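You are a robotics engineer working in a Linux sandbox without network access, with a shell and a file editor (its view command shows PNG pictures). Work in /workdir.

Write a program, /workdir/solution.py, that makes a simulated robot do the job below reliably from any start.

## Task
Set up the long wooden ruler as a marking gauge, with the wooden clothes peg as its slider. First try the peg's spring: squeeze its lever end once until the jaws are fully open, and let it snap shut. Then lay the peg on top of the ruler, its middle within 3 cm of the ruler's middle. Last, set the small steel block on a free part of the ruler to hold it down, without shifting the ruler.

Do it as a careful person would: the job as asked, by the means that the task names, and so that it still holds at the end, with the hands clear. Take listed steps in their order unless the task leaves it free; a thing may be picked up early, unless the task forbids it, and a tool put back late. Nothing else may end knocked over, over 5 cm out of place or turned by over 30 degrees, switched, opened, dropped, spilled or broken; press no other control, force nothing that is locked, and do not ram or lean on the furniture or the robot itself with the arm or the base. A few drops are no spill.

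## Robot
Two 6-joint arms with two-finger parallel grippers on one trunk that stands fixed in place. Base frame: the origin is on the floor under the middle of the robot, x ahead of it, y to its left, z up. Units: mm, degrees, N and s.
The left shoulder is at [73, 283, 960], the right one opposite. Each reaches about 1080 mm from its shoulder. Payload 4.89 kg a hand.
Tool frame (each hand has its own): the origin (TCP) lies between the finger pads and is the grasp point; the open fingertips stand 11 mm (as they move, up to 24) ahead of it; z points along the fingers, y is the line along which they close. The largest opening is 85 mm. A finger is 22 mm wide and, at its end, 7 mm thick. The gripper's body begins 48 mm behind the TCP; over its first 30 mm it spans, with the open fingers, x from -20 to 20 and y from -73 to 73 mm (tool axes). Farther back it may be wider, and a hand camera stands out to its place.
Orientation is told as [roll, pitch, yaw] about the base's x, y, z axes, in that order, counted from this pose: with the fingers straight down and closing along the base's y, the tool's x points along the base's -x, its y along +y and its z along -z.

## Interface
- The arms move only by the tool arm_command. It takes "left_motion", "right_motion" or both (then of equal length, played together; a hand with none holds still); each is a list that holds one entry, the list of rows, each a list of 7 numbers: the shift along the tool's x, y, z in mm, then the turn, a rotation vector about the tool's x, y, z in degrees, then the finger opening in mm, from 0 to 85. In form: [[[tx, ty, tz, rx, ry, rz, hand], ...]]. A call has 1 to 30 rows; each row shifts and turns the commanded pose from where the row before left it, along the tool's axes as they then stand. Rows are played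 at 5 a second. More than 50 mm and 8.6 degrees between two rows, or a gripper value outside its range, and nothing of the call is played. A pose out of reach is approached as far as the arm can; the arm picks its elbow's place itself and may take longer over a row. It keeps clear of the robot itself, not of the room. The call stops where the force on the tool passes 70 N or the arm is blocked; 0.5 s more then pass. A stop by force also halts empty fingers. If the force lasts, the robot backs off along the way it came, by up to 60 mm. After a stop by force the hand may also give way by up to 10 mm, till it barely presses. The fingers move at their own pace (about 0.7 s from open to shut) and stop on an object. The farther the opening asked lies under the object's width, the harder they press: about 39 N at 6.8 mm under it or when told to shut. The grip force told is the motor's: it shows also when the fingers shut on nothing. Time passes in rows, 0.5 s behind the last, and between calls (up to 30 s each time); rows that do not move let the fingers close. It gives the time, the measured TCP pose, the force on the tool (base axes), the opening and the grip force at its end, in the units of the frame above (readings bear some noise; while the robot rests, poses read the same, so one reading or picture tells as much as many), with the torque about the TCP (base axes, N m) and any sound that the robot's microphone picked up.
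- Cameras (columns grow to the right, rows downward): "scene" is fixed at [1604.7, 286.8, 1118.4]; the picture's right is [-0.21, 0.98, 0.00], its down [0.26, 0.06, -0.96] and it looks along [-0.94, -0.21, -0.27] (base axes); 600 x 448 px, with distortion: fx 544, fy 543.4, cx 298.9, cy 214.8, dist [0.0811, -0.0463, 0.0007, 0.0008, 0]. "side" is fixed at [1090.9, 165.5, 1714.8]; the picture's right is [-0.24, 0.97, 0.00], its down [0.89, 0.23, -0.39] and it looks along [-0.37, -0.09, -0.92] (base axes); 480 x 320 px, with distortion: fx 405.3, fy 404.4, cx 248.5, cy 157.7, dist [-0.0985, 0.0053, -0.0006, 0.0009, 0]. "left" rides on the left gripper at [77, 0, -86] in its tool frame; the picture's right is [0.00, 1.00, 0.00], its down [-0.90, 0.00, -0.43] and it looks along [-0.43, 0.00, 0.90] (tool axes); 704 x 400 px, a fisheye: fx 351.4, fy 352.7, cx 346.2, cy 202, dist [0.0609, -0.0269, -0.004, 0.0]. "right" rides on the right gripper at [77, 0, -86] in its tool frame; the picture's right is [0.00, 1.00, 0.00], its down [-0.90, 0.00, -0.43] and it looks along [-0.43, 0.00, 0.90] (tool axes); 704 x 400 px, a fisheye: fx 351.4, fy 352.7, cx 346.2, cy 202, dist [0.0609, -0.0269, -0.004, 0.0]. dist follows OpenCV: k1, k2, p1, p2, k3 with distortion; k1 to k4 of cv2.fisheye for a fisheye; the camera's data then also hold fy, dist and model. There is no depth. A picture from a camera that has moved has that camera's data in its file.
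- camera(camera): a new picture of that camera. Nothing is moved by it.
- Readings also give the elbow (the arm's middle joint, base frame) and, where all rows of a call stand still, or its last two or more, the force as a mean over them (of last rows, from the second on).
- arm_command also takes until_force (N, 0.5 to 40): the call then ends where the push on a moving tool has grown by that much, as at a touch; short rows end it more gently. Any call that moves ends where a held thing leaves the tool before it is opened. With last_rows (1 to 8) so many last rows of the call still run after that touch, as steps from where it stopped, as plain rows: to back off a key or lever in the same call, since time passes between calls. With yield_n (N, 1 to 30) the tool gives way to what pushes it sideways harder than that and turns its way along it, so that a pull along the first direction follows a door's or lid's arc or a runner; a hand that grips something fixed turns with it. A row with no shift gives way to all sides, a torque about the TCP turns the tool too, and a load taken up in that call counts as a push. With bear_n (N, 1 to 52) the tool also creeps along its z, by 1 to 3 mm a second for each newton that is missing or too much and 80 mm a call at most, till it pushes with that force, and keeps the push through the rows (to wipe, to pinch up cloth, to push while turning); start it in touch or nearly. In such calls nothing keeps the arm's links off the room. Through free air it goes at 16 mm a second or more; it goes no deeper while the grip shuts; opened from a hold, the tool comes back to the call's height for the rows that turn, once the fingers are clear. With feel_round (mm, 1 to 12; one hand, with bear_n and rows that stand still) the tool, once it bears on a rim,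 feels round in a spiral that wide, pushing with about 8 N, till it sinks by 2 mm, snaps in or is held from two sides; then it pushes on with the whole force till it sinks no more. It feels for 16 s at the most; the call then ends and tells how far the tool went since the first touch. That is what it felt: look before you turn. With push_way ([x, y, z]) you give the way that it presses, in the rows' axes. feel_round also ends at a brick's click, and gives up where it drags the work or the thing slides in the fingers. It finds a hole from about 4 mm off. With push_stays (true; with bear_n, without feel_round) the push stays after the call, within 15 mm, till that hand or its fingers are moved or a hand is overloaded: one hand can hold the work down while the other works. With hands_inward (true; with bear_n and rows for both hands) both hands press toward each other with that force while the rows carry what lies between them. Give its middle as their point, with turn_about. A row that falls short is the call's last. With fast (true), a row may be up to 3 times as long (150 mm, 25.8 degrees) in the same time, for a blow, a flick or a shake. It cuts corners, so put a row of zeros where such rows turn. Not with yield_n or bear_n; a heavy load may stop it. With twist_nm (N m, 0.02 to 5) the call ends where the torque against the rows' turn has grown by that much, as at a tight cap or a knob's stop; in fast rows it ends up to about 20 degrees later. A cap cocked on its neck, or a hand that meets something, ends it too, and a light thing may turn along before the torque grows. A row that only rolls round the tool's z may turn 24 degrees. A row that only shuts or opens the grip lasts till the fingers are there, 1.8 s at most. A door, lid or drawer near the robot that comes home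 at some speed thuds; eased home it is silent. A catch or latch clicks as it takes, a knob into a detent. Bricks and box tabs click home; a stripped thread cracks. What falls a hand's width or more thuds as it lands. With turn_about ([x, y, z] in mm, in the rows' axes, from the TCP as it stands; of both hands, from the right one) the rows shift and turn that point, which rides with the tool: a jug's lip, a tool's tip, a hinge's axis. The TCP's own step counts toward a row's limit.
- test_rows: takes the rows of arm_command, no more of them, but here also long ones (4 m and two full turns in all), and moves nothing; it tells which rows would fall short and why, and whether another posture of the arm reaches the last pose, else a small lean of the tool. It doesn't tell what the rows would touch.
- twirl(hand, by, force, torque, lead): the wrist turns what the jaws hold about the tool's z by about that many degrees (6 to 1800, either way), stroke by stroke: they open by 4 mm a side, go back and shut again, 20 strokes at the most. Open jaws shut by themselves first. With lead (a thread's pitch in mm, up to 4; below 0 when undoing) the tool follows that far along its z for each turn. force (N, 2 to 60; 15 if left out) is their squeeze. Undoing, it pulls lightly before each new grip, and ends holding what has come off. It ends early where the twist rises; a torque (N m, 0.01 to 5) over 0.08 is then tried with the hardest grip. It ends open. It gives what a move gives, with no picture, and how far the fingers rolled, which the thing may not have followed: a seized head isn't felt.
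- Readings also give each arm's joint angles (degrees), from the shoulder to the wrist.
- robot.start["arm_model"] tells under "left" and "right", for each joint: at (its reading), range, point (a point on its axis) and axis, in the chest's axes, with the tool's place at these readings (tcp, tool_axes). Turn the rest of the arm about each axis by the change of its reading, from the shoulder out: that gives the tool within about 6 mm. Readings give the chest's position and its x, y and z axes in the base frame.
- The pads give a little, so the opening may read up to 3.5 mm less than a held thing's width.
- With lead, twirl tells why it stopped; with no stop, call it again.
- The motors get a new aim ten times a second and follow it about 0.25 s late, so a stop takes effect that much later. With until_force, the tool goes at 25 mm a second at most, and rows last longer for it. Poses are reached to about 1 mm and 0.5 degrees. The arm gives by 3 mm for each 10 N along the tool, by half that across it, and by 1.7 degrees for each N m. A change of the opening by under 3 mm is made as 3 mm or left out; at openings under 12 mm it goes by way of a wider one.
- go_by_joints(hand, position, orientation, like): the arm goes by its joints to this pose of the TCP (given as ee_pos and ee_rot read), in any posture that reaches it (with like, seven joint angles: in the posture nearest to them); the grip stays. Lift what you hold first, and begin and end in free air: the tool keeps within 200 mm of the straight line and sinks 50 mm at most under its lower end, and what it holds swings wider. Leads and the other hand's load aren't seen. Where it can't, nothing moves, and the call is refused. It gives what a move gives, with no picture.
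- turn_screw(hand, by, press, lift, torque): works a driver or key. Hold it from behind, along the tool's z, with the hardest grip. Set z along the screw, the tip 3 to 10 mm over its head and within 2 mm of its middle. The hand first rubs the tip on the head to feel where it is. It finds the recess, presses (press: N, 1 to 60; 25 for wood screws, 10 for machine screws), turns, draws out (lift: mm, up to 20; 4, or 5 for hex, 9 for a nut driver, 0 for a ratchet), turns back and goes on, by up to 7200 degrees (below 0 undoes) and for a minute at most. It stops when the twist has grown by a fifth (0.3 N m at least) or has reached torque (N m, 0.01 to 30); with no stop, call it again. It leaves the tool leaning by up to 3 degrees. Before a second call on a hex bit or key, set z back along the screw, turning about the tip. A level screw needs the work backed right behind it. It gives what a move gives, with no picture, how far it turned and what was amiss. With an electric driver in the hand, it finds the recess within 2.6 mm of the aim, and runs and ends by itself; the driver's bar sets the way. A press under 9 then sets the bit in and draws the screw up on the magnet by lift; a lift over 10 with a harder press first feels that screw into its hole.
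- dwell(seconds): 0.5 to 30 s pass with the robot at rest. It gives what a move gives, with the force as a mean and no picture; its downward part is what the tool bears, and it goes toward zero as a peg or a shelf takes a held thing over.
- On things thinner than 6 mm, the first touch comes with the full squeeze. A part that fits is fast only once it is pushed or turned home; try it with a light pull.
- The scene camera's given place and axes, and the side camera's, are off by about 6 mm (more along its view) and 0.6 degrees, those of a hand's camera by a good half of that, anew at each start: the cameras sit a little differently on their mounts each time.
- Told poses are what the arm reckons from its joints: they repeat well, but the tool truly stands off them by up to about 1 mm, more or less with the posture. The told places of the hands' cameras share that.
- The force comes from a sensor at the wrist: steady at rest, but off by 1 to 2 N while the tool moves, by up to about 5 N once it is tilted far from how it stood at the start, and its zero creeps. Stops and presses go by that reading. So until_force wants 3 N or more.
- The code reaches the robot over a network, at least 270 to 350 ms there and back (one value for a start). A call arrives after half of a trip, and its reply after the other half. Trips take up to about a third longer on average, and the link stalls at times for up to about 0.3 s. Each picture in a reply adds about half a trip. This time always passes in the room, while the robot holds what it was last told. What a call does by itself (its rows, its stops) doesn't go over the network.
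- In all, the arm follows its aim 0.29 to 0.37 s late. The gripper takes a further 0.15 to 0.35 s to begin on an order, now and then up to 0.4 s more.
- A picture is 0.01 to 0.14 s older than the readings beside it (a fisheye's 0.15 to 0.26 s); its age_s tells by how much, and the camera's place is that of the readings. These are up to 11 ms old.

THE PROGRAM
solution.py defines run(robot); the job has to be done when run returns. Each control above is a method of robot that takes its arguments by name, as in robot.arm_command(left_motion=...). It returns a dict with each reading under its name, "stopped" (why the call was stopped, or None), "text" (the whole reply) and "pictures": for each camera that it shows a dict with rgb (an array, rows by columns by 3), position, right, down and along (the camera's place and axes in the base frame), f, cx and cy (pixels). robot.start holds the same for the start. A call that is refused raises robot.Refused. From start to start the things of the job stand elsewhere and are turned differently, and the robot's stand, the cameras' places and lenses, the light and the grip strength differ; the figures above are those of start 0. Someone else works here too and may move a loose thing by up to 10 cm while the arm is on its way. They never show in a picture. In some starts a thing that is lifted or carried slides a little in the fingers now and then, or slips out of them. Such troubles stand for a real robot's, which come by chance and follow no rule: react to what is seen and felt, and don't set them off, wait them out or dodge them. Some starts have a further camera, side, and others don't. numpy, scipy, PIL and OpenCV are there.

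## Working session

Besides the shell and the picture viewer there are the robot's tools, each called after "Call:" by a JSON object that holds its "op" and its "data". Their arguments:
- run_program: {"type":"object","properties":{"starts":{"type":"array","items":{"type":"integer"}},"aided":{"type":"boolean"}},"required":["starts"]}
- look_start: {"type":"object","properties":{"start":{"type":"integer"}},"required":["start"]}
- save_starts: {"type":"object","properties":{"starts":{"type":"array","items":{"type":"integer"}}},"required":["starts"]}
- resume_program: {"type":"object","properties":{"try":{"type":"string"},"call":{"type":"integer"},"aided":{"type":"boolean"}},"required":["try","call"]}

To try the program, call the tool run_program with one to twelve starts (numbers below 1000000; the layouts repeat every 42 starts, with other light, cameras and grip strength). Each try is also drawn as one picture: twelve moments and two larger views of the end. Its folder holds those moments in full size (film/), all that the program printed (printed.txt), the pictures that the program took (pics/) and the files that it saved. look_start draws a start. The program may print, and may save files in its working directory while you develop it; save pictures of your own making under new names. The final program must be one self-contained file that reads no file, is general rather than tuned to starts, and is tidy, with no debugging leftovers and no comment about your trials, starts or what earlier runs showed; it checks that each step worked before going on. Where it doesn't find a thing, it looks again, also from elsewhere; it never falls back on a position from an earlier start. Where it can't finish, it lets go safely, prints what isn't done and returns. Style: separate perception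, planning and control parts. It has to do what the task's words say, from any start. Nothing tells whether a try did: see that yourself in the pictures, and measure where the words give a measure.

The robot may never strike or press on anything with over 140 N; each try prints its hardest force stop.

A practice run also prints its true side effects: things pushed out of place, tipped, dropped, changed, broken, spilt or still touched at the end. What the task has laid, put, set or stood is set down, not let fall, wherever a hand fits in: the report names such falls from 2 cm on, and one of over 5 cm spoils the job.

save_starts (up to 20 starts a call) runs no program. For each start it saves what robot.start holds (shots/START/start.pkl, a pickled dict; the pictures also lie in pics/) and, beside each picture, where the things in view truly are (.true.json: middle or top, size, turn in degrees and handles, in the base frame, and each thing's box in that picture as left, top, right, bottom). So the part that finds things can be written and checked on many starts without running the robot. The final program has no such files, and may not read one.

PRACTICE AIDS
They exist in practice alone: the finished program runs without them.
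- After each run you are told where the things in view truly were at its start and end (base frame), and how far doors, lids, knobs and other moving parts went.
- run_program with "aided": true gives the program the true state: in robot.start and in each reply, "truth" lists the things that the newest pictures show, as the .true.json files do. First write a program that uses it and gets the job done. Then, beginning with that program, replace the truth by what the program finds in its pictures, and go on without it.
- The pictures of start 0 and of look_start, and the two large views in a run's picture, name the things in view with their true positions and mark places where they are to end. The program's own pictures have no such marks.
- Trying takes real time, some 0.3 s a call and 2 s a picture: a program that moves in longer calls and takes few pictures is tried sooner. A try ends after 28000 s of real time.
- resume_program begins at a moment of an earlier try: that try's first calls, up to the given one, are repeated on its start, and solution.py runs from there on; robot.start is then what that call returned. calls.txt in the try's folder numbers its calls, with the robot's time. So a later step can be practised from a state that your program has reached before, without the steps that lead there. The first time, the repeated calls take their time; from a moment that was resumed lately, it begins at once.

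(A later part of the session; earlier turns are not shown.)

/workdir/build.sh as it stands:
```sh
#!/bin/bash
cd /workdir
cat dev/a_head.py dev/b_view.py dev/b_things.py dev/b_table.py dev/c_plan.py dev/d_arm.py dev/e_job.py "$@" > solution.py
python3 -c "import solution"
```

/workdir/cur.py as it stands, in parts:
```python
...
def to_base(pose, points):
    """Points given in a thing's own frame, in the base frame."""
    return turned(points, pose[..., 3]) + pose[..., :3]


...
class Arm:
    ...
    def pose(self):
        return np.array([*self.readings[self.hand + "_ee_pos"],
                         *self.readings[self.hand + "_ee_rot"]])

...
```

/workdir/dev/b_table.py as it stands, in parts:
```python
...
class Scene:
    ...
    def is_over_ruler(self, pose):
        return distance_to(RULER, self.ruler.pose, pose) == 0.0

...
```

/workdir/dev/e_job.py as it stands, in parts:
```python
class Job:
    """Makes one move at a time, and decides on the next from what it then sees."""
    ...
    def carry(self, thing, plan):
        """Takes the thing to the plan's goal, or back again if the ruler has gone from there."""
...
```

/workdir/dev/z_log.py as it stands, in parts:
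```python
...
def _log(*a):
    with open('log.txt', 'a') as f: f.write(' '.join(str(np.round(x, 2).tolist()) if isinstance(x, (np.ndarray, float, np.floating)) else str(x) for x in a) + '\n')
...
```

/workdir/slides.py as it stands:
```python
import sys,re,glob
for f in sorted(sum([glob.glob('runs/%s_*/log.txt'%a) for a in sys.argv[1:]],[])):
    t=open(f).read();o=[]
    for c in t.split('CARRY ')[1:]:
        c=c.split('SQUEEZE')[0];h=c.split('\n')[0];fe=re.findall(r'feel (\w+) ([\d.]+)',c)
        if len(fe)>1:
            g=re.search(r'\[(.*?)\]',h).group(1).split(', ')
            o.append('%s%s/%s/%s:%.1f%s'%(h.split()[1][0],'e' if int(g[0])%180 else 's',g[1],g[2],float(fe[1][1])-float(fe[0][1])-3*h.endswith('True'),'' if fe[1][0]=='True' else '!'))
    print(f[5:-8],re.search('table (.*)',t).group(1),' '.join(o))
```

```bash
cd /workdir && cat dev/e_job.py; cat dev/z_log.py; cat dev/z_roll.py
```

```text
class Job:
    """Makes one move at a time, and decides on the next from what it then sees."""

    MOST_MOVES = 40
    HOVER = 70.0

    def __init__(self, robot):
        readings = dict(robot.start)
        self.arms = {hand: Arm(robot, hand, readings) for hand in ("left", "right")}
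        self.arm = self.arms["right"]
        self.scene = self.planner = None
        self.leverage = 27.0
        self.spring_tried = False
        self.doubted_ruler = None
        self.ruler_home = None  # where the ruler belongs, while a fall has it out of place
        self.ruler_slides_left = 3

    def work(self):
        self.survey()
        for _ in range(self.MOST_MOVES):
            try:
                self.take_stock()
                if not self.undone():
                    return
                self.next_move()
            except Setback as setback:
                print(f"Looking again, as {setback}.")
            self.clear_hand()
        raise Unfinished("too many setbacks")

    def withdraw(self):
        self.clear_hand()
        self.arm.move(rest_pose(self.arm.side))

    def undone(self):
        scene = self.scene
        steps = {"try the peg's spring": self.spring_tried,
                 "lay the peg on the ruler's middle": scene and self.is_placed(scene.peg),
                 "set the block on the ruler": scene and self.is_placed(scene.block),
                 "keep the ruler in its place": self.ruler_home is None}
        return [step for step, done in steps.items() if not done]

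    def is_placed(self, thing):
        return self.scene.is_seated(thing) and not thing.dropped

    def next_move(self):
        scene, planner = self.scene, self.planner
        if (self.ruler_home is not None and self.ruler_slides_left
                and (slide := planner.slide_ruler(self.ruler_home))):
            print("Sliding the ruler back to its place.")
            self.ruler_slides_left -= 1
            self.carry(scene.ruler, slide)
        elif not self.spring_tried:
            if squeeze := planner.squeeze(self.leverage):
                self.try_spring(*squeeze)
            else:
                self.carry(scene.peg, planner.carry(scene.peg, self.leverage))
        elif not self.is_placed(scene.peg):
            self.bring_to_ruler(scene.peg)
        elif not self.is_placed(scene.block):
            self.bring_to_ruler(scene.block)
        else:
            raise Unfinished("the ruler cannot be put back")

    def bring_to_ruler(self, thing):
        """What fell onto its seat is laid anew, unless no hand can take it there."""
        plan = self.planner.carry(thing)
        if plan is None and self.scene.is_seated(thing):
            thing.dropped = False
        else:
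            self.carry(thing, plan)

    # ---- looking ---------------------------------------------------------------------

    def survey(self):
        """Looks over the table with both hands, and finds out how their cameras sit."""
        views = []
        for hand in self.arms:
            arm, told = self.take_turn(hand), []
            for pose in survey_poses(arm.side):
                arm.move(pose)
                told.append(arm.look())
            arm.mount = find_mount(told)
            views += [View(view.picture, view.tool_pose, view.opening, arm.mount) for view in told]
        self.scene = Scene(views)
        self.planner = Planner({hand: arm.reach for hand, arm in self.arms.items()}, self.scene)

    def take_stock(self):
        """Checks the ruler and what should lie on it, then looks for whatever is missing."""
        scene, ruler = self.scene, self.scene.ruler
        mishap = any(thing.upset for thing in scene.things)
        home = self.ruler_home
        if mishap and home is None:
            home = ruler.pose.copy()
        if mishap or self.spring_tried or home is not None:
            expected = [thing for thing in scene.things if scene.is_over_ruler(thing.pose)]
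            view = self.look_at(ruler.pose, ruler.pose[3] + 90.0)
            for thing in expected:
                scene.follow(view, thing)
        for thing in scene.things:
            if thing.upset or not thing.seen:
                self.look_for(thing)
        in_place = home is None or is_near(RULER, home, ruler.pose, shift=5.0, turn=2.5)
        self.ruler_home = None if in_place else home

    def look_at(self, place, heading):
        hand, pose = self.planner.vantage(place, heading)
        arm = self.take_turn(hand)
        arm.move(pose)
        return arm.look()

    def look_for(self, thing):
        """Looks where the thing was, then all over the table, then closely where it was again."""
        searches = [(place, (135, 45), 220.0, Scene.SURE)
                    for place in (thing.pose, *self.planner.search_places(thing))]
        for place, turns, within, least in (*searches, (thing.pose, (90, 0), 60.0, Scene.FAIR)):
            views = [self.look_at(place, thing.pose[3] + turn) for turn in turns]
            if self.scene.find(views, thing, place, within, least):
                thing.upset = False
                return
        raise Unfinished(f"the {thing.shape.name} is nowhere to be seen")

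    def ruler_is_below(self):
        """A doubt counts only once for a pose at which the ruler was then seen again."""
        ruler, doubted = self.scene.ruler.pose, self.doubted_ruler
        if self.scene.shows_ruler(self.arm.look()):
            return True
        self.doubted_ruler = ruler.copy()
        return doubted is not None and is_near(RULER, doubted, ruler, shift=4.0, turn=2.0)

    # ---- handling --------------------------------------------------------------------

    def try_spring(self, hand, grip):
        """Squeezes the lever end where the peg lies, and lets go of it at once."""
        arm, peg = self.take_turn(hand), self.scene.peg
        self.reach_for(peg, grip)
        arm.set_fingers(0.0)
        squeezed = arm.look()
        arm.set_fingers(grip.opening)
        released = arm.look()

        gape = jaw_gape(squeezed, peg.pose)
        if gape is None and squeezed.opening > 2.0:
            gape = np.degrees((PEG.width - squeezed.opening) / self.leverage)
        self.scene.follow(released, peg)
        peg.upset = not peg.seen
        if gape is None or gape < PEG_FULL_GAPE - 2.0:
            self.leverage = min(self.leverage + 2.0, 31.0)
            raise Setback("the peg's jaws did not open fully")
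        if (jaw_gape(released, peg.pose) or 0.0) > PEG_FULL_GAPE / 2:
            raise Unfinished("the peg's jaws did not snap shut")
        self.spring_tried = True

    def carry(self, thing, plan):
        """Takes the thing to the plan's goal, or back again if the ruler has gone from there."""
        if plan is None:
            raise Unfinished(f"no hand can take the {thing.shape.name} where it has to go")
        arm, scene = self.take_turn(plan.hand), self.scene
        self.reach_for(thing, plan.grip)
        thing.seen, thing.upset, thing.dropped = False, True, True
        arm.set_fingers(plan.grip.span - 12.0)
        if abs(arm.width - plan.grip.span) > 4.5:
            raise Setback(f"the fingers missed the {thing.shape.name}")

        above_start = raised(plan.grip.tool_poses(thing.pose), plan.height - thing.pose[2])
        above_goal = raised(plan.end_grip.tool_poses(plan.goal), plan.height - plan.goal[2])
        try:
            arm.move(above_start, pace=0.5)
            arm.move_exactly(above_goal, pace=0.6)
            if thing is not scene.ruler and scene.is_over_ruler(plan.goal) and not self.ruler_is_below():
                print(f"Taking the {thing.shape.name} back, as the ruler is not where it was.")
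                arm.move_exactly(above_start, pace=0.6)
            self.lower_load()
        finally:
            thing.pose = plan.end_grip.thing_pose(arm.pose, plan.goal[2])
        thing.shape = plan.end_grip.shape
        thing.upset = thing.dropped = not arm.holds_something
        self.let_go()
        self.clear_hand()
        if not scene.is_over_ruler(thing.pose):
            scene.follow(arm.look(), thing, least=Scene.SURE)
            thing.upset |= not thing.seen

    def reach_for(self, thing, grip):
        """Brings the open fingers down round the thing, watching it all the way."""
        arm, scene = self.arm, self.scene

        def checked_goal():
            view = arm.look()
            if not (scene.shows_ruler(view) if thing is scene.ruler
                    else scene.follow(view, thing, least=Scene.TRACE)):
                raise Setback(f"the {thing.shape.name} is not where it was")
            return grip.tool_poses(thing.pose)

        arm.move(raised(grip.tool_poses(thing.pose), self.HOVER))
        goal = checked_goal()
        arm.opening = grip.opening
        arm.move_exactly(raised(goal, max(thing.shape.height, BLOCK.height) + 5.0))
        touched = arm.feel_toward(raised(checked_goal(), -20.0))
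        surface = arm.fingertip_height
        if not touched or abs(surface - thing.pose[2]) > (6.0 if scene.table_felt else 12.0):
            thing.seen = False
            raise Setback(f"the fingers did not find the surface under the {thing.shape.name}")
        scene.note_touch(surface)
        excess = max(surface - thing.pose[2] - grip.rise, 0.0)
        arm.move_exactly(raised(grip.tool_poses(thing.pose), excess))
        arm.move_exactly(raised(checked_goal(), excess))

    def lower_load(self):
        """Lowers what the hand holds till it rests; a touch high up is felt for once more."""
        arm, table = self.arm, self.scene.table
        for _ in range(2):
            arm.feel_toward(raised(arm.pose, table.height - arm.fingertip_height - 6.0))
            if arm.fingertip_height < table.height + 11.0 or not arm.holds_something:
                return

    def let_go(self):
        self.arm.set_fingers(self.arm.width + 18.0)

    def clear_hand(self):
        """Sets down whatever the working hand holds, and lifts the hand clear."""
        arm = self.arm
        if arm.holds_something:
            self.lower_load()
            self.let_go()
        if self.scene and arm.fingertip_height < self.scene.table.height + self.HOVER - 10.0:
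            arm.move(raised(arm.pose, self.HOVER), pace=0.5)
        if arm.opening < FULL_OPENING:
            arm.set_fingers(FULL_OPENING)

    def take_turn(self, hand):
        """Makes this hand the working one; the other goes out of its way."""
        if self.arm.hand != hand:
            self.arm.move(rest_pose(self.arm.side))
            self.arm = self.arms[hand]
        return self.arm


def run(robot):
    job = Job(robot)
    for stage in (job.work, job.withdraw):
        try:
            stage()
        except (Setback, Unfinished, robot.Refused) as trouble:
            print(f"Had to stop: {trouble}.")
    undone = job.undone()
    print(f"Not done: {'; '.join(undone)}." if undone else "The marking gauge is set up.")


import pickle as _pk, time as _tm
_L = {'n': 0}
def _log(*a):
    with open('log.txt', 'a') as f: f.write(' '.join(str(np.round(x, 2).tolist()) if isinstance(x, (np.ndarray, float, np.floating)) else str(x) for x in a) + '\n')
def _hook(owner, name, after):
    g = globals(); f = g[name] if owner is None else getattr(owner, name)
    def w(*a, **k):
        r = f(*a, **k); after(r, *a, **k); return r
    g.__setitem__(name, w) if owner is None else setattr(owner, name, w)
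def _look(v, a):
    _pk.dump((v.picture, v.tool_pose, v.opening, a.mount), open('%02d.pkl' % _L['n'], 'wb')); _log('look', _L['n'], a.readings['time'], a.hand, a.pose, a.width); _L['n'] += 1
_hook(Arm, 'look', _look)
_hook(Arm, 'feel_toward', lambda r, a, g: _log('  feel', r, float(a.fingertip_height), a.width, a.readings[a.hand + '_contact_force']))
_hook(Arm, 'set_fingers', lambda r, a, o: _log('  fingers', float(o), a.width, a.readings[a.hand + '_grip_force']))
_hook(Table, '__init__', lambda r, t, v: _log('table', t.height, t.near_edge))
_hook(Scene, '_best_fit', lambda r, s, v, sh, p, w: len(v) > 1 and _log('  fit', sh.name, sh.height, r[0], r[1]))
_hook(Scene, 'follow', lambda r, s, v, t, **k: _log('  follow', t.shape.name, r, t.pose, float(likeness(v, t.shape, t.pose))))
_hook(Scene, 'shows_ruler', lambda r, *a: _log('  shows_ruler', r))
_hook(None, 'jaw_gape', lambda r, *a: _log('  gape', r))
_hook(None, 'find_mount', lambda r, *a: _log('  mount', r))
_hook(Planner, 'carry', lambda r, *a: _log('CARRY', *((r.hand, r.grip.shape.name, r.grip.shape.height, list(vars(r.grip).values())[1:], r.goal, r.height, bool(a[0].scene.is_over_ruler(r.goal))) if r else [None])))
_hook(Planner, 'squeeze', lambda r, *a: _log('SQUEEZE', r and (r[0], r[1].lean)))

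# practice only: begins by laying peg and block on their sides, and later pretends the ruler belongs elsewhere
_survey = Job.survey
def _survey2(self):
    _survey(self); sc = self.scene
    for thing, rolled in ((sc.peg, ROLLED_PEG), (sc.block, ROLLED_BLOCK)):
        for _ in range(3):
            if thing.shape is rolled: break
            pairs = [(Grip(thing.shape, t, a, rolling=True), Grip(rolled, t, b, rolling=True)) for t in (90, 270) for a, b in ((48, -42), (-42, 48))]
            plan = self.planner._cheapest(thing, pairs, *self.planner._stops(thing))
            if plan is None: break
            try: self.carry(thing, plan)
            except Setback as e: print('prep', e)
            self.clear_hand(); thing.upset = True; self.take_stock()
        print('prepared', thing.shape.height); _log('PREPARED')
Job.survey = _survey2
_next = Job.next_move
def _next2(self):
    if self.scene.is_seated(self.scene.peg) and not hasattr(self, 'faked'):
        self.faked = True; self.ruler_home = self.scene.ruler.pose + [10, -6, 0, 5]; print('home', self.ruler_home.round(1).tolist())
    _next(self)
Job.next_move = _next2
```

```bash
cd /workdir && export OMP_NUM_THREADS=1 && ./build.sh dev/z_log.py && ls
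```

```text
build.sh
cache
camoff.py
cur.py
data.py
dev
edit.py
mont.py
pics
reach.py
runs
see.py
shots
slides.py
solution.py
start0
summ.py
t1.py
t10.py
t11.py
t12.py
t13.py
t14.py
t15.py
t16.py
t17.py
t18.py
t2.py
t3.py
t4.py
t5.py
t6.py
t7.py
t8.py
t9.py
tplan.py
v
```

Call:
{"op": "run_program", "data": {"starts": [91,110,113,114,115,116,117,118,119,120,121,122]}}

```text
start 91: the program ran to its end; ended at 285 s after 93 calls; force stops 0; side effects: none; picture: runs/015_start91/film.png
truly, at the start (base frame, mm): clothes peg lever middle [962.0, -116.0, 764.0], turned to -0.0 degrees (shut 0.0, open 14.0); clothes peg middle [956.0, -112.0, 764.0], turned -90.0 degrees; ruler middle [808.0, 10.0, 761.0], turned -19.0 degrees; steel block middle [793.0, -112.0, 767.0], turned -40.0 degrees
truly, at the end (base frame, mm): clothes peg lever middle [812.0, 14.0, 767.0], turned to -0.0 degrees (shut 0.0, open 14.0); clothes peg middle [807.0, 9.0, 767.0], turned -19.0 degrees; ruler middle [808.0, 10.0, 761.0], turned -19.0 degrees; steel block middle [891.0, -20.0, 770.0], turned -110.0 degrees
truly, parts that move: clothes peg lever turns from 0 (shut) to 14 (open) degrees: -0 at the start, -0 to 14.1 on the way, -0 at the end; water mister trigger turns from 0 (shut) to 20 (open) degrees: -0 at the start, -0 to -0 on the way, -0 at the end
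The marking gauge is set up.

start 110: the program ran to its end; ended at 212 s after 73 calls; force stops 0; side effects: none; picture: runs/015_start110/film.png
truly, at the start (base frame, mm): clothes peg lever middle [911.0, 102.0, 764.0], turned to -0.0 degrees (shut 0.0, open 14.0); clothes peg middle [905.0, 106.0, 764.0], turned -90.0 degrees; ruler middle [818.0, 403.0, 761.0], turned 85.0 degrees; steel block middle [835.0, 90.0, 767.0], turned 37.0 degrees
truly, at the end (base frame, mm): clothes peg lever middle [820.0, 399.0, 767.0], turned to -0.0 degrees (shut 0.0, open 14.0); clothes peg middle [814.0, 403.0, 767.0], turned -96.0 degrees; ruler middle [818.0, 403.0, 761.0], turned 85.0 degrees; steel block middle [809.0, 314.0, 770.0], turned -5.0 degrees
truly, parts that move: clothes peg lever turns from 0 (shut) to 14 (open) degrees: -0 at the start, -0 to 14.1 on the way, -0 at the end; water mister trigger turns from 0 (shut) to 20 (open) degrees: -0 at the start, -0 to -0 on the way, -0 at the end; dial turns from 0 (shut) to 355 (open) degrees: 0 at the start, 0 to 0 on the way, 0 at the end
The marking gauge is set up.

start 113: the program ran to its end; ended at 258 s after 87 calls; force stops 0; side effects: none; picture: runs/015_start113/film.png
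truly, at the start (base frame, mm): clothes peg lever middle [972.0, -112.0, 764.0], turned to -0.0 degrees (shut 0.0, open 14.0); clothes peg middle [966.0, -108.0, 764.0], turned -90.0 degrees; ruler middle [744.0, 67.0, 761.0], turned 82.0 degrees; steel block middle [911.0, 62.0, 767.0], turned 0.0 degrees
truly, at the end (base frame, mm): clothes peg lever middle [748.0, 64.0, 767.0], turned to -0.0 degrees (shut 0.0, open 14.0); clothes peg middle [742.0, 69.0, 767.0], turned -98.0 degrees; ruler middle [744.0, 67.0, 761.0], turned 82.0 degrees; steel block middle [757.0, 157.0, 770.0], turned -8.0 degrees
truly, parts that move: clothes peg lever turns from 0 (shut) to 14 (open) degrees: -0 at the start, -0 to 14.1 on the way, -0 at the end; water mister trigger turns from 0 (shut) to 20 (open) degrees: -0 at the start, -0 to -0 on the way, -0 at the end
The marking gauge is set up.

start 114: the program ran to its end; ended at 273 s after 92 calls; force stops 0; side effects: none; picture: runs/015_start114/film.png
truly, at the start (base frame, mm): clothes peg lever middle [818.0, 15.0, 764.0], turned to -0.0 degrees (shut 0.0, open 14.0); clothes peg middle [812.0, 19.0, 764.0], turned -90.0 degrees; ruler middle [769.0, 283.0, 761.0], turned 121.0 degrees; steel block middle [925.0, -72.0, 767.0], turned 149.0 degrees
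truly, at the end (base frame, mm): clothes peg lever middle [775.0, 282.0, 767.0], turned to -0.0 degrees (shut 0.0, open 14.0); clothes peg middle [768.0, 282.0, 767.0], turned -59.0 degrees; ruler middle [769.0, 283.0, 761.0], turned 121.0 degrees; steel block middle [816.0, 206.0, 770.0], turned -149.0 degrees
truly, parts that move: clothes peg lever turns from 0 (shut) to 14 (open) degrees: -0 at the start, -0 to 14 on the way, -0 at the end; water mister trigger turns from 0 (shut) to 20 (open) degrees: -0 at the start, -0 to -0 on the way, -0 at the end
Looking again, as the load slipped out.
The marking gauge is set up.

start 115: the program ran to its end; ended at 322 s after 112 calls; force stops 0; side effects: none; picture: runs/015_start115/film.png
truly, at the start (base frame, mm): clothes peg lever middle [774.0, 126.0, 764.0], turned to -0.0 degrees (shut 0.0, open 14.0); clothes peg middle [768.0, 130.0, 764.0], turned -90.0 degrees; ruler middle [834.0, 394.0, 761.0], turned -53.0 degrees; steel block middle [962.0, -108.0, 767.0], turned 49.0 degrees
truly, at the end (base frame, mm): clothes peg lever middle [841.0, 391.0, 767.0], turned to -0.0 degrees (shut 0.0, open 14.0); clothes peg middle [834.0, 390.0, 767.0], turned -54.0 degrees; ruler middle [835.0, 394.0, 761.0], turned -53.0 degrees; steel block middle [891.0, 321.0, 770.0], turned 37.0 degrees
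truly, parts that move: clothes peg lever turns from 0 (shut) to 14 (open) degrees: -0 at the start, -0 to 14 on the way, -0 at the end; water mister trigger turns from 0 (shut) to 20 (open) degrees: -0 at the start, -0 to -0 on the way, -0 at the end
Looking again, as the load slipped out.
The marking gauge is set up.

start 116: the program ran to its end; ended at 235 s after 76 calls; force stops 0; side effects: none; picture: runs/015_start116/film.png
truly, at the start (base frame, mm): clothes peg lever middle [781.0, -305.0, 764.0], turned to -0.0 degrees (shut 0.0, open 14.0); clothes peg middle [775.0, -301.0, 764.0], turned -90.0 degrees; ruler middle [795.0, 114.0, 761.0], turned 84.0 degrees; steel block middle [1012.0, 137.0, 767.0], turned 72.0 degrees
truly, at the end (base frame, mm): clothes peg lever middle [799.0, 112.0, 767.0], turned to -0.0 degrees (shut 0.0, open 14.0); clothes peg middle [793.0, 116.0, 767.0], turned -96.0 degrees; ruler middle [795.0, 114.0, 761.0], turned 84.0 degrees; steel block middle [806.0, 204.0, 770.0], turned -6.0 degrees
truly, parts that move: clothes peg lever turns from 0 (shut) to 14 (open) degrees: -0 at the start, -0 to 14 on the way, -0 at the end; water mister trigger turns from 0 (shut) to 20 (open) degrees: -0 at the start, -0 to -0 on the way, -0 at the end
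The marking gauge is set up.

start 117: the program ran to its end; ended at 261 s after 88 calls; force stops 0; side effects: none; picture: runs/015_start117/film.png
truly, at the start (base frame, mm): clothes peg lever middle [935.0, -24.0, 764.0], turned to -0.0 degrees (shut 0.0, open 14.0); clothes peg middle [929.0, -20.0, 764.0], turned -90.0 degrees; ruler middle [877.0, 307.0, 761.0], turned -67.0 degrees; steel block middle [781.0, 8.0, 767.0], turned -126.0 degrees
truly, at the end (base frame, mm): clothes peg lever middle [882.0, 306.0, 767.0], turned to -0.0 degrees (shut 0.0, open 14.0); clothes peg middle [875.0, 307.0, 767.0], turned -67.0 degrees; ruler middle [877.0, 307.0, 761.0], turned -67.0 degrees; steel block middle [911.0, 228.0, 770.0], turned -157.0 degrees
truly, parts that move: clothes peg lever turns from 0 (shut) to 14 (open) degrees: -0 at the start, -0 to 14 on the way, -0 at the end; water mister trigger turns from 0 (shut) to 20 (open) degrees: -0 at the start, -0 to -0 on the way, -0 at the end
The marking gauge is set up.

start 118: the program ran to its end; ended at 221 s after 72 calls; force stops 0; side effects: none; picture: runs/015_start118/film.png
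truly, at the start (base frame, mm): clothes peg lever middle [711.0, 100.0, 764.0], turned to -0.0 degrees (shut 0.0, open 14.0); clothes peg middle [705.0, 104.0, 764.0], turned -90.0 degrees; ruler middle [827.0, 154.0, 761.0], turned -64.0 degrees; steel block middle [881.0, -133.0, 767.0], turned -122.0 degrees; paste glass middle [1007.0, 349.0, 788.0], turned -90.0 degrees
truly, at the end (base frame, mm): clothes peg lever middle [834.0, 151.0, 767.0], turned to -0.0 degrees (shut 0.0, open 14.0); clothes peg middle [826.0, 152.0, 767.0], turned -63.0 degrees; ruler middle [827.0, 154.0, 761.0], turned -64.0 degrees; steel block middle [867.0, 72.0, 770.0], turned -154.0 degrees
truly, parts that move: clothes peg lever turns from 0 (shut) to 14 (open) degrees: -0 at the start, -0 to 14.1 on the way, -0 at the end; water mister trigger turns from 0 (shut) to 20 (open) degrees: -0 at the start, -0 to -0 on the way, -0 at the end; dial turns from 0 (shut) to 355 (open) degrees: 0 at the start, 0 to 0 on the way, 0 at the end
The marking gauge is set up.

start 119: the program ran to its end; ended at 234 s after 77 calls; force stops 0; side effects: none; picture: runs/015_start119/film.png
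truly, at the start (base frame, mm): clothes peg lever middle [904.0, -104.0, 764.0], turned to -0.0 degrees (shut 0.0, open 14.0); clothes peg middle [898.0, -100.0, 764.0], turned -90.0 degrees; ruler middle [808.0, 200.0, 761.0], turned -96.0 degrees; steel block middle [802.0, -111.0, 767.0], turned 41.0 degrees
truly, at the end (base frame, mm): clothes peg lever middle [813.0, 197.0, 767.0], turned to -0.0 degrees (shut 0.0, open 14.0); clothes peg middle [807.0, 201.0, 767.0], turned -96.0 degrees; ruler middle [808.0, 200.0, 761.0], turned -96.0 degrees; steel block middle [801.0, 115.0, 770.0], turned -5.0 degrees
truly, parts that move: clothes peg lever turns from 0 (shut) to 14 (open) degrees: -0 at the start, -0 to 14.1 on the way, -0 at the end; dial turns from 0 (shut) to 355 (open) degrees: 0 at the start, 0 to 0 on the way, 0 at the end; water mister trigger turns from 0 (shut) to 20 (open) degrees: -0 at the start, -0 to -0 on the way, -0 at the end
The marking gauge is set up.

start 120: the program ran to its end; ended at 223 s after 74 calls; force stops 0; side effects: none; picture: runs/015_start120/film.png
truly, at the start (base frame, mm): clothes peg lever middle [729.0, -248.0, 764.0], turned to -0.0 degrees (shut 0.0, open 14.0); clothes peg middle [723.0, -244.0, 764.0], turned -90.0 degrees; ruler middle [955.0, 188.0, 761.0], turned -97.0 degrees; steel block middle [891.0, -85.0, 767.0], turned 3.0 degrees
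truly, at the end (base frame, mm): clothes peg lever middle [957.0, 182.0, 767.0], turned to -0.0 degrees (shut 0.0, open 14.0); clothes peg middle [951.0, 187.0, 767.0], turned -97.0 degrees; ruler middle [955.0, 188.0, 761.0], turned -97.0 degrees; steel block middle [944.0, 97.0, 770.0], turned -7.0 degrees
truly, parts that move: clothes peg lever turns from 0 (shut) to 14 (open) degrees: -0 at the start, -0 to 14 on the way, -0 at the end; water mister trigger turns from 0 (shut) to 20 (open) degrees: -0 at the start, -0 to -0 on the way, -0 at the end
The marking gauge is set up.

start 121: the program ran to its end; ended at 318 s after 103 calls; force stops 0; side effects: none; picture: runs/015_start121/film.png
truly, at the start (base frame, mm): clothes peg lever middle [985.0, -95.0, 764.0], turned to -0.0 degrees (shut 0.0, open 14.0); clothes peg middle [979.0, -91.0, 764.0], turned -90.0 degrees; ruler middle [925.0, 269.0, 761.0], turned 50.0 degrees; steel block middle [956.0, 17.0, 767.0], turned -147.0 degrees
truly, at the end (base frame, mm): clothes peg lever middle [926.0, 265.0, 767.0], turned to -0.0 degrees (shut 0.0, open 14.0); clothes peg middle [924.0, 272.0, 767.0], turned -130.0 degrees; ruler middle [925.0, 269.0, 761.0], turned 50.0 degrees; steel block middle [869.0, 201.0, 770.0], turned 140.0 degrees
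truly, parts that move: clothes peg lever turns from 0 (shut) to 14 (open) degrees: -0 at the start, -0 to 14.1 on the way, -0 at the end; water mister trigger turns from 0 (shut) to 20 (open) degrees: -0 at the start, -0 to -0 on the way, -0 at the end
Looking again, as the peg is not where it was.
The marking gauge is set up.

start 122: the program ran to its end; ended at 237 s after 76 calls; force stops 0; side effects: none; picture: runs/015_start122/film.png
truly, at the start (base frame, mm): clothes peg lever middle [786.0, -203.0, 764.0], turned to -0.0 degrees (shut 0.0, open 14.0); clothes peg middle [780.0, -199.0, 764.0], turned -90.0 degrees; ruler middle [688.0, 59.0, 761.0], turned -87.0 degrees; steel block middle [756.0, 129.0, 767.0], turned -58.0 degrees
truly, at the end (base frame, mm): clothes peg lever middle [691.0, 54.0, 767.0], turned to -0.0 degrees (shut 0.0, open 14.0); clothes peg middle [685.0, 57.0, 767.0], turned -88.0 degrees; ruler middle [688.0, 59.0, 761.0], turned -87.0 degrees; steel block middle [692.0, -33.0, 770.0], turned 3.0 degrees
truly, parts that move: clothes peg lever turns from 0 (shut) to 14 (open) degrees: -0 at the start, -0 to 14 on the way, -0 at the end; dial turns from 0 (shut) to 355 (open) degrees: 0 at the start, 0 to 0 on the way, 0 at the end; water mister trigger turns from 0 (shut) to 20 (open) degrees: -0 at the start, -0 to -0 on the way, -0 at the end
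The marking gauge is set up.
```

```bash
cd /workdir && export OMP_NUM_THREADS=1 && for d in runs/015_*; do echo "$d squeezes=$(grep -c 'fingers 0.0' $d/log.txt) gapes=$(grep gape $d/log.txt | awk '{print $2}' | tr '\n' ' ')"; done; python3 slides.py 015 | cut -c1-220; cat runs/015_start115/log.txt | cut -c1-150 | sed -n 14,200p
```

```text
runs/015_start110 squeezes=2 gapes=13.5 -1.0 
runs/015_start113 squeezes=2 gapes=13.5 -1.0 
runs/015_start114 squeezes=2 gapes=13.5 0.0 
runs/015_start115 squeezes=3 gapes=13.5 -1.0 
runs/015_start116 squeezes=2 gapes=13.5 0.0 
runs/015_start117 squeezes=2 gapes=13.5 0.0 
runs/015_start118 squeezes=2 gapes=13.5 0.0 
runs/015_start119 squeezes=2 gapes=14.0 0.0 
runs/015_start120 squeezes=1 gapes=13.5 0.5 
runs/015_start121 squeezes=3 gapes=13.5 -1.0 
runs/015_start122 squeezes=2 gapes=13.0 -1.0 
runs/015_start91 squeezes=3 gapes=13.0 -1.5 
015_start110 759.0 660.0 ps/0/0:1.0 bs/0/0:3.8
015_start113 761.0 708.0 pe/-12/0:2.5 ps/0/0:6.3 bs/-6/0:3.1
015_start114 759.0 712.0 ps/0/0:1.6 bs/0/0:3.1
015_start115 763.0 724.0 ps/0/0:-0.7 be/-12/0:2.6 bs/0/0:2.6
015_start116 761.0 760.0 ps/0/0:1.4 bs/21/0:2.7
015_start117 759.0 772.0 pe/-12/0:2.9 ps/0/0:1.9 bs/0/0:2.9
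015_start118 761.0 664.0 ps/0/0:1.8 be/-9/0:3.1
015_start119 762.0 712.0 ps/21/0:1.4 bs/0/0:2.8
015_start120 758.0 720.0 pe/-9/0:1.5 be/-18/0:3.6
015_start121 760.0 772.0 ps/-3/0:1.8 ps/0/0:1.5 bs/21/0:2.5
015_start122 761.0 660.0 ps/0/0:1.3 bs/0/0:3.0
015_start91 763.0 712.0 ps/27/0:1.5 ps/0/0:5.5 bs/-3/0:2.7
look 6 81.0 left [771.6, 164.9, 859.9, 0.0, -0.2, 89.5] 85.1
  follow peg True [771.93, 129.46, 763.0, 89.85] 0.71
look 7 84.9 left [772.1, 167.0, 809.7, -0.2, 0.2, 90.2] 30.1
  follow peg True [771.94, 129.72, 763.0, 89.94] 0.61
  feel True 759.05 30.1 [0.5, 0.5, 1.1]
look 8 92.2 left [772.3, 168.3, 784.9, 0.1, -0.2, 90.0] 30.1
  follow peg True [771.92, 129.63, 759.05, 89.87] 0.75
  fingers 0.0 4.9 30.9
look 9 95.8 left [772.3, 168.2, 784.9, 0.1, -0.2, 90.0] 4.9
  fingers 30.0 30.4 0.0
look 10 98.1 left [772.3, 168.2, 784.9, 0.1, -0.2, 90.0] 30.4
  gape 13.5
  follow peg True [773.34, 129.43, 759.05, 90.01] 0.74
  gape -1.0
  fingers 85.0 85.1 0.0
look 11 109.3 left [837.0, 387.1, 908.6, -0.2, 0.2, 36.7] 85.1
  follow ruler True [836.27, 392.39, 759.05, 126.82] 0.8
CARRY left peg 9.0 [180, 0, 0, -5.0, 0.0, False] [836.27, 392.39, 762.05, 126.82] 777.05 True
look 12 119.4 left [773.0, 124.4, 855.2, 0.2, 0.3, -90.0] 85.1
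  follow peg True [771.74, 129.51, 759.05, 90.0] 0.77
look 13 123.1 left [772.0, 124.5, 804.9, -0.2, -0.3, -90.0] 30.1
  follow peg True [772.34, 129.63, 759.05, 89.98] 0.78
  feel True 758.97 30.1 [1.2, 0.1, 0.7]
look 14 131.8 left [772.3, 124.3, 784.7, -0.1, 0.3, -90.1] 30.1
  follow peg True [772.1, 129.93, 758.97, 90.02] 0.78
  fingers 0.0 11.2 31.1
  fingers 85.0 84.8 0.1
look 15 152.7 left [836.4, 392.7, 909.2, 0.0, 0.0, 37.0] 84.8
  follow ruler True [835.98, 392.51, 758.97, 126.82] 0.74
  follow peg True [834.5, 387.22, 762.05, -231.48] 0.65
look 16 158.8 left [835.1, 386.9, 911.3, 0.1, -0.1, 83.2] 84.8
look 17 165.0 left [835.0, 386.9, 912.1, -0.1, -0.2, -6.1] 84.8
  fit peg 9.0 [834.33, 387.45, 761.97, 128.38] 0.6
  fit peg 12.0 [909.86, 308.02, 761.97, 126.91] 0.39
CARRY left peg 9.0 [180, 0, 0, -5.0, 0.0, False] [835.98, 392.51, 761.97, 126.82] 776.97 True
look 18 176.9 left [837.1, 383.1, 858.0, -0.3, -0.1, -51.6] 84.8
  follow peg True [833.15, 387.37, 761.97, 128.3] 0.71
look 19 181.4 left [836.3, 384.0, 808.3, 0.1, 0.0, -51.7] 30.1
  follow peg True [832.95, 387.71, 761.97, 128.39] 0.58
  feel True 761.79 30.1 [1.0, -0.2, 0.9]
look 20 190.4 left [835.5, 383.5, 788.5, 0.1, 0.0, -51.7] 30.1
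  follow peg True [833.38, 387.96, 761.97, 128.41] 0.64
  fingers 0.0 11.2 30.0
look 21 200.8 left [838.7, 387.8, 803.6, 0.1, 0.0, -53.4] 11.2
  shows_ruler True
  feel True 764.13 11.2 [0.2, 0.6, 0.9]
  fingers 29.2 29.5 0.1
  fingers 85.0 85.1 0.0
look 22 216.8 left [835.8, 391.8, 908.9, 0.2, -0.1, 36.5] 85.1
  follow ruler True [836.29, 392.68, 758.97, 126.87] 0.73
  follow peg True [837.31, 391.51, 761.97, -233.51] 0.67
CARRY right block 15.0 [270, -12, 0, 0.0, 0.0, False] [860.0, 104.0, 758.97, 160.0] 776.97 False
look 23 230.8 right [961.6, -107.1, 854.5, -0.2, -11.8, 49.6] 85.1
  follow block True [962.9, -107.36, 758.97, 139.48] 0.74
look 24 233.7 right [962.7, -107.2, 805.7, 0.2, -12.3, 49.5] 68.4
  follow block True [962.91, -107.28, 758.97, 139.61] 0.7
  feel True 760.1 68.4 [0.0, 0.5, 1.4]
look 25 240.6 right [962.7, -107.3, 785.7, -0.2, -11.7, 49.6] 68.4
  follow block True [962.66, -107.22, 758.97, 139.67] 0.62
  fingers 38.0 50.0 31.1
  feel True 762.72 50.0 [0.1, 0.4, 0.0]
  fingers 68.0 68.4 0.1
  fingers 85.0 85.1 0.1
look 26 259.5 right [858.1, 102.0, 855.4, -0.3, -11.9, 69.8] 85.1
  follow block True [860.41, 103.86, 758.97, -200.14] 0.88
look 27 270.9 left [836.1, 392.6, 908.7, -0.1, 0.2, 36.7] 85.1
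  follow ruler True [836.58, 392.61, 758.97, 126.92] 0.77
  follow peg True [837.73, 391.44, 761.97, -233.14] 0.66
CARRY left block 15.0 [180, 0, 0, 0.0, 0.0, False] [891.03, 320.16, 761.97, 126.92] 776.97 True
look 28 278.6 left [861.6, 103.9, 855.1, 0.1, 0.1, -20.0] 85.1
  follow block True [860.05, 101.65, 758.97, -200.19] 0.84
look 29 283.6 left [859.9, 102.5, 806.0, 0.1, -0.5, -20.5] 43.6
  follow block True [859.66, 102.15, 758.97, -200.4] 0.78
  feel True 758.75 43.6 [0.7, 0.1, 0.6]
look 30 290.3 left [860.0, 102.4, 785.6, 0.0, 0.2, -20.5] 43.6
  follow block True [859.8, 102.31, 758.75, -200.32] 0.8
  fingers 13.0 24.8 30.6
look 31 299.2 left [890.5, 319.9, 803.7, -0.2, -0.2, -53.1] 24.8
  shows_ruler True
  feel True 764.4 24.8 [1.2, -0.6, 0.0]
  fingers 42.8 43.2 0.0
  fingers 85.0 85.1 0.1
look 32 314.6 left [837.1, 392.6, 909.4, -0.2, -0.1, 36.6] 85.1
  follow ruler True [836.91, 392.68, 758.75, 126.93] 0.66
  follow peg True [838.07, 391.36, 761.75, -233.16] 0.57
  follow block True [892.48, 320.07, 761.97, -233.82] 0.83
```

View /workdir/runs/015_start115/film.png

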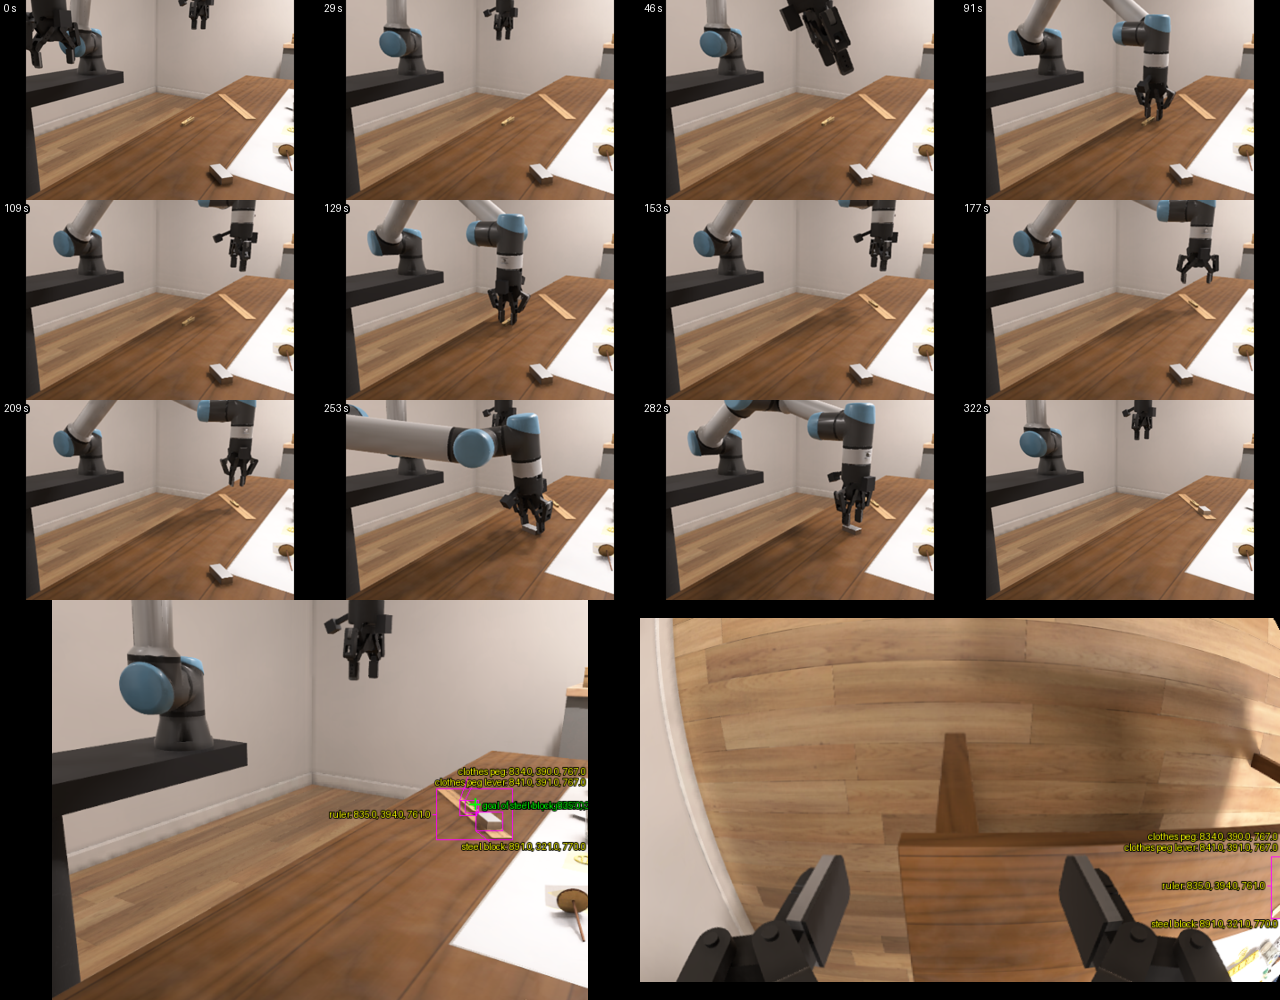

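```bash
cd /workdir && export OMP_NUM_THREADS=1 && cat > dev/z_fault.py <<'EOF'

# practice only: wrong beliefs are planted, to exercise the recovery paths
_survey = Job.survey
def _survey2(self):
    _survey(self); sc = self.scene
    y = sc.peg.pose[1]
    sc.peg.pose = sc.peg.pose + [0, -330 if y > 0 else 330, 0, 0]; _log('FAULT peg', sc.peg.pose)
Job.survey = _survey2
_bring = Job.bring_to_ruler
_F = set()
def _bring2(self, thing):
    sc = self.scene
    if thing.shape.name not in _F:
        true = sc.ruler.pose.copy()
        sc.ruler.pose = np.array([*to_base(true, [20.0, 45.0, 0.0]), true[3] + 12]) if thing is sc.peg else np.array([*to_base(true, [0.0, -14.0, 0.0]), true[3]])
        plan = self.planner.carry(thing)
        if plan and sc.is_over_ruler(plan.goal):
            _F.add(thing.shape.name); _log('FAULT ruler', sc.ruler.pose)
        else:
            sc.ruler.pose = true
    _bring(self, thing)
Job.bring_to_ruler = _bring2
EOF
./build.sh dev/z_log.py dev/z_fault.py
```

```text
(no output)
```

Call:
{"op": "run_program", "data": {"starts": [110,118,122,116], "aided": true}}

```text
start 110: the program ran to its end; ended at 398 s after 139 calls; force stops 0; side effects: none; picture: runs/016_start110/film.png
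truly, at the start (base frame, mm): clothes peg lever middle [911.0, 102.0, 764.0], turned to -0.0 degrees (shut 0.0, open 14.0); clothes peg middle [905.0, 106.0, 764.0], turned -90.0 degrees; ruler middle [818.0, 403.0, 761.0], turned 85.0 degrees; steel block middle [835.0, 90.0, 767.0], turned 37.0 degrees
truly, at the end (base frame, mm): clothes peg lever middle [820.0, 395.0, 767.0], turned to -0.0 degrees (shut 0.0, open 14.0); clothes peg middle [814.0, 400.0, 767.0], turned -96.0 degrees; ruler middle [818.0, 403.0, 761.0], turned 85.0 degrees; steel block middle [808.0, 311.0, 770.0], turned -6.0 degrees
truly, parts that move: clothes peg lever turns from 0 (shut) to 14 (open) degrees: -0 at the start, -0 to 14.1 on the way, -0 at the end; water mister trigger turns from 0 (shut) to 20 (open) degrees: -0 at the start, -0 to -0 on the way, -0 at the end; dial turns from 0 (shut) to 355 (open) degrees: 0 at the start, 0 to 0 on the way, 0 at the end
Taking the peg back, as the ruler is not where it was.
Taking the block back, as the ruler is not where it was.
The marking gauge is set up.

start 118: the program ran to its end; ended at 435 s after 151 calls; force stops 0; side effects: none; picture: runs/016_start118/film.png
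truly, at the start (base frame, mm): clothes peg lever middle [711.0, 100.0, 764.0], turned to -0.0 degrees (shut 0.0, open 14.0); clothes peg middle [705.0, 104.0, 764.0], turned -90.0 degrees; ruler middle [827.0, 154.0, 761.0], turned -64.0 degrees; steel block middle [881.0, -133.0, 767.0], turned -122.0 degrees; paste glass middle [1007.0, 349.0, 788.0], turned -90.0 degrees
truly, at the end (base frame, mm): clothes peg lever middle [848.0, 157.0, 767.0], turned to -0.0 degrees (shut 0.0, open 14.0); clothes peg middle [841.0, 158.0, 767.0], turned -64.0 degrees; ruler middle [842.0, 160.0, 761.0], turned -64.0 degrees; steel block middle [883.0, 80.0, 770.0], turned -153.0 degrees
truly, parts that move: clothes peg lever turns from 0 (shut) to 14 (open) degrees: -0 at the start, -0 to 14.1 on the way, -0 at the end; water mister trigger turns from 0 (shut) to 20 (open) degrees: -0 at the start, -0 to -0 on the way, -0 at the end; dial turns from 0 (shut) to 355 (open) degrees: 0 at the start, 0 to 0 on the way, 0 at the end
Looking again, as the peg is not where it was.
Looking again, as the peg is not where it was.
Looking again, as the load slipped out.
Sliding the ruler back to its place.
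The marking gauge is set up.

start 122: the program ran to its end; ended at 438 s after 151 calls; force stops 0; side effects: none; picture: runs/016_start122/film.png
truly, at the start (base frame, mm): clothes peg lever middle [786.0, -203.0, 764.0], turned to -0.0 degrees (shut 0.0, open 14.0); clothes peg middle [780.0, -199.0, 764.0], turned -90.0 degrees; ruler middle [688.0, 59.0, 761.0], turned -87.0 degrees; steel block middle [756.0, 129.0, 767.0], turned -58.0 degrees
truly, at the end (base frame, mm): clothes peg lever middle [690.0, 51.0, 767.0], turned to -0.0 degrees (shut 0.0, open 14.0); clothes peg middle [684.0, 55.0, 767.0], turned -88.0 degrees; ruler middle [688.0, 59.0, 761.0], turned -87.0 degrees; steel block middle [692.0, -35.0, 770.0], turned 2.0 degrees
truly, parts that move: clothes peg lever turns from 0 (shut) to 14 (open) degrees: -0 at the start, -0 to 14 on the way, -0 at the end; dial turns from 0 (shut) to 355 (open) degrees: 0 at the start, 0 to 0 on the way, 0 at the end; water mister trigger turns from 0 (shut) to 20 (open) degrees: -0 at the start, -0 to -0 on the way, -0 at the end
Looking again, as the peg is not where it was.
Looking again, as the peg is not where it was.
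Taking the peg back, as the ruler is not where it was.
Taking the block back, as the ruler is not where it was.
The marking gauge is set up.

start 116: the program ran to its end; ended at 443 s after 152 calls; force stops 0; side effects: none; picture: runs/016_start116/film.png
truly, at the start (base frame, mm): clothes peg lever middle [781.0, -305.0, 764.0], turned to -0.0 degrees (shut 0.0, open 14.0); clothes peg middle [775.0, -301.0, 764.0], turned -90.0 degrees; ruler middle [795.0, 114.0, 761.0], turned 84.0 degrees; steel block middle [1012.0, 137.0, 767.0], turned 72.0 degrees
truly, at the end (base frame, mm): clothes peg lever middle [798.0, 107.0, 767.0], turned to -0.0 degrees (shut 0.0, open 14.0); clothes peg middle [792.0, 111.0, 767.0], turned -96.0 degrees; ruler middle [795.0, 114.0, 761.0], turned 84.0 degrees; steel block middle [805.0, 200.0, 770.0], turned -6.0 degrees
truly, parts that move: clothes peg lever turns from 0 (shut) to 14 (open) degrees: -0 at the start, -0 to 14 on the way, -0 at the end; water mister trigger turns from 0 (shut) to 20 (open) degrees: -0 at the start, -0 to -0 on the way, -0 at the end
Looking again, as the peg is not where it was.
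Looking again, as the peg is not where it was.
Taking the peg back, as the ruler is not where it was.
Taking the block back, as the ruler is not where it was.
The marking gauge is set up.
```

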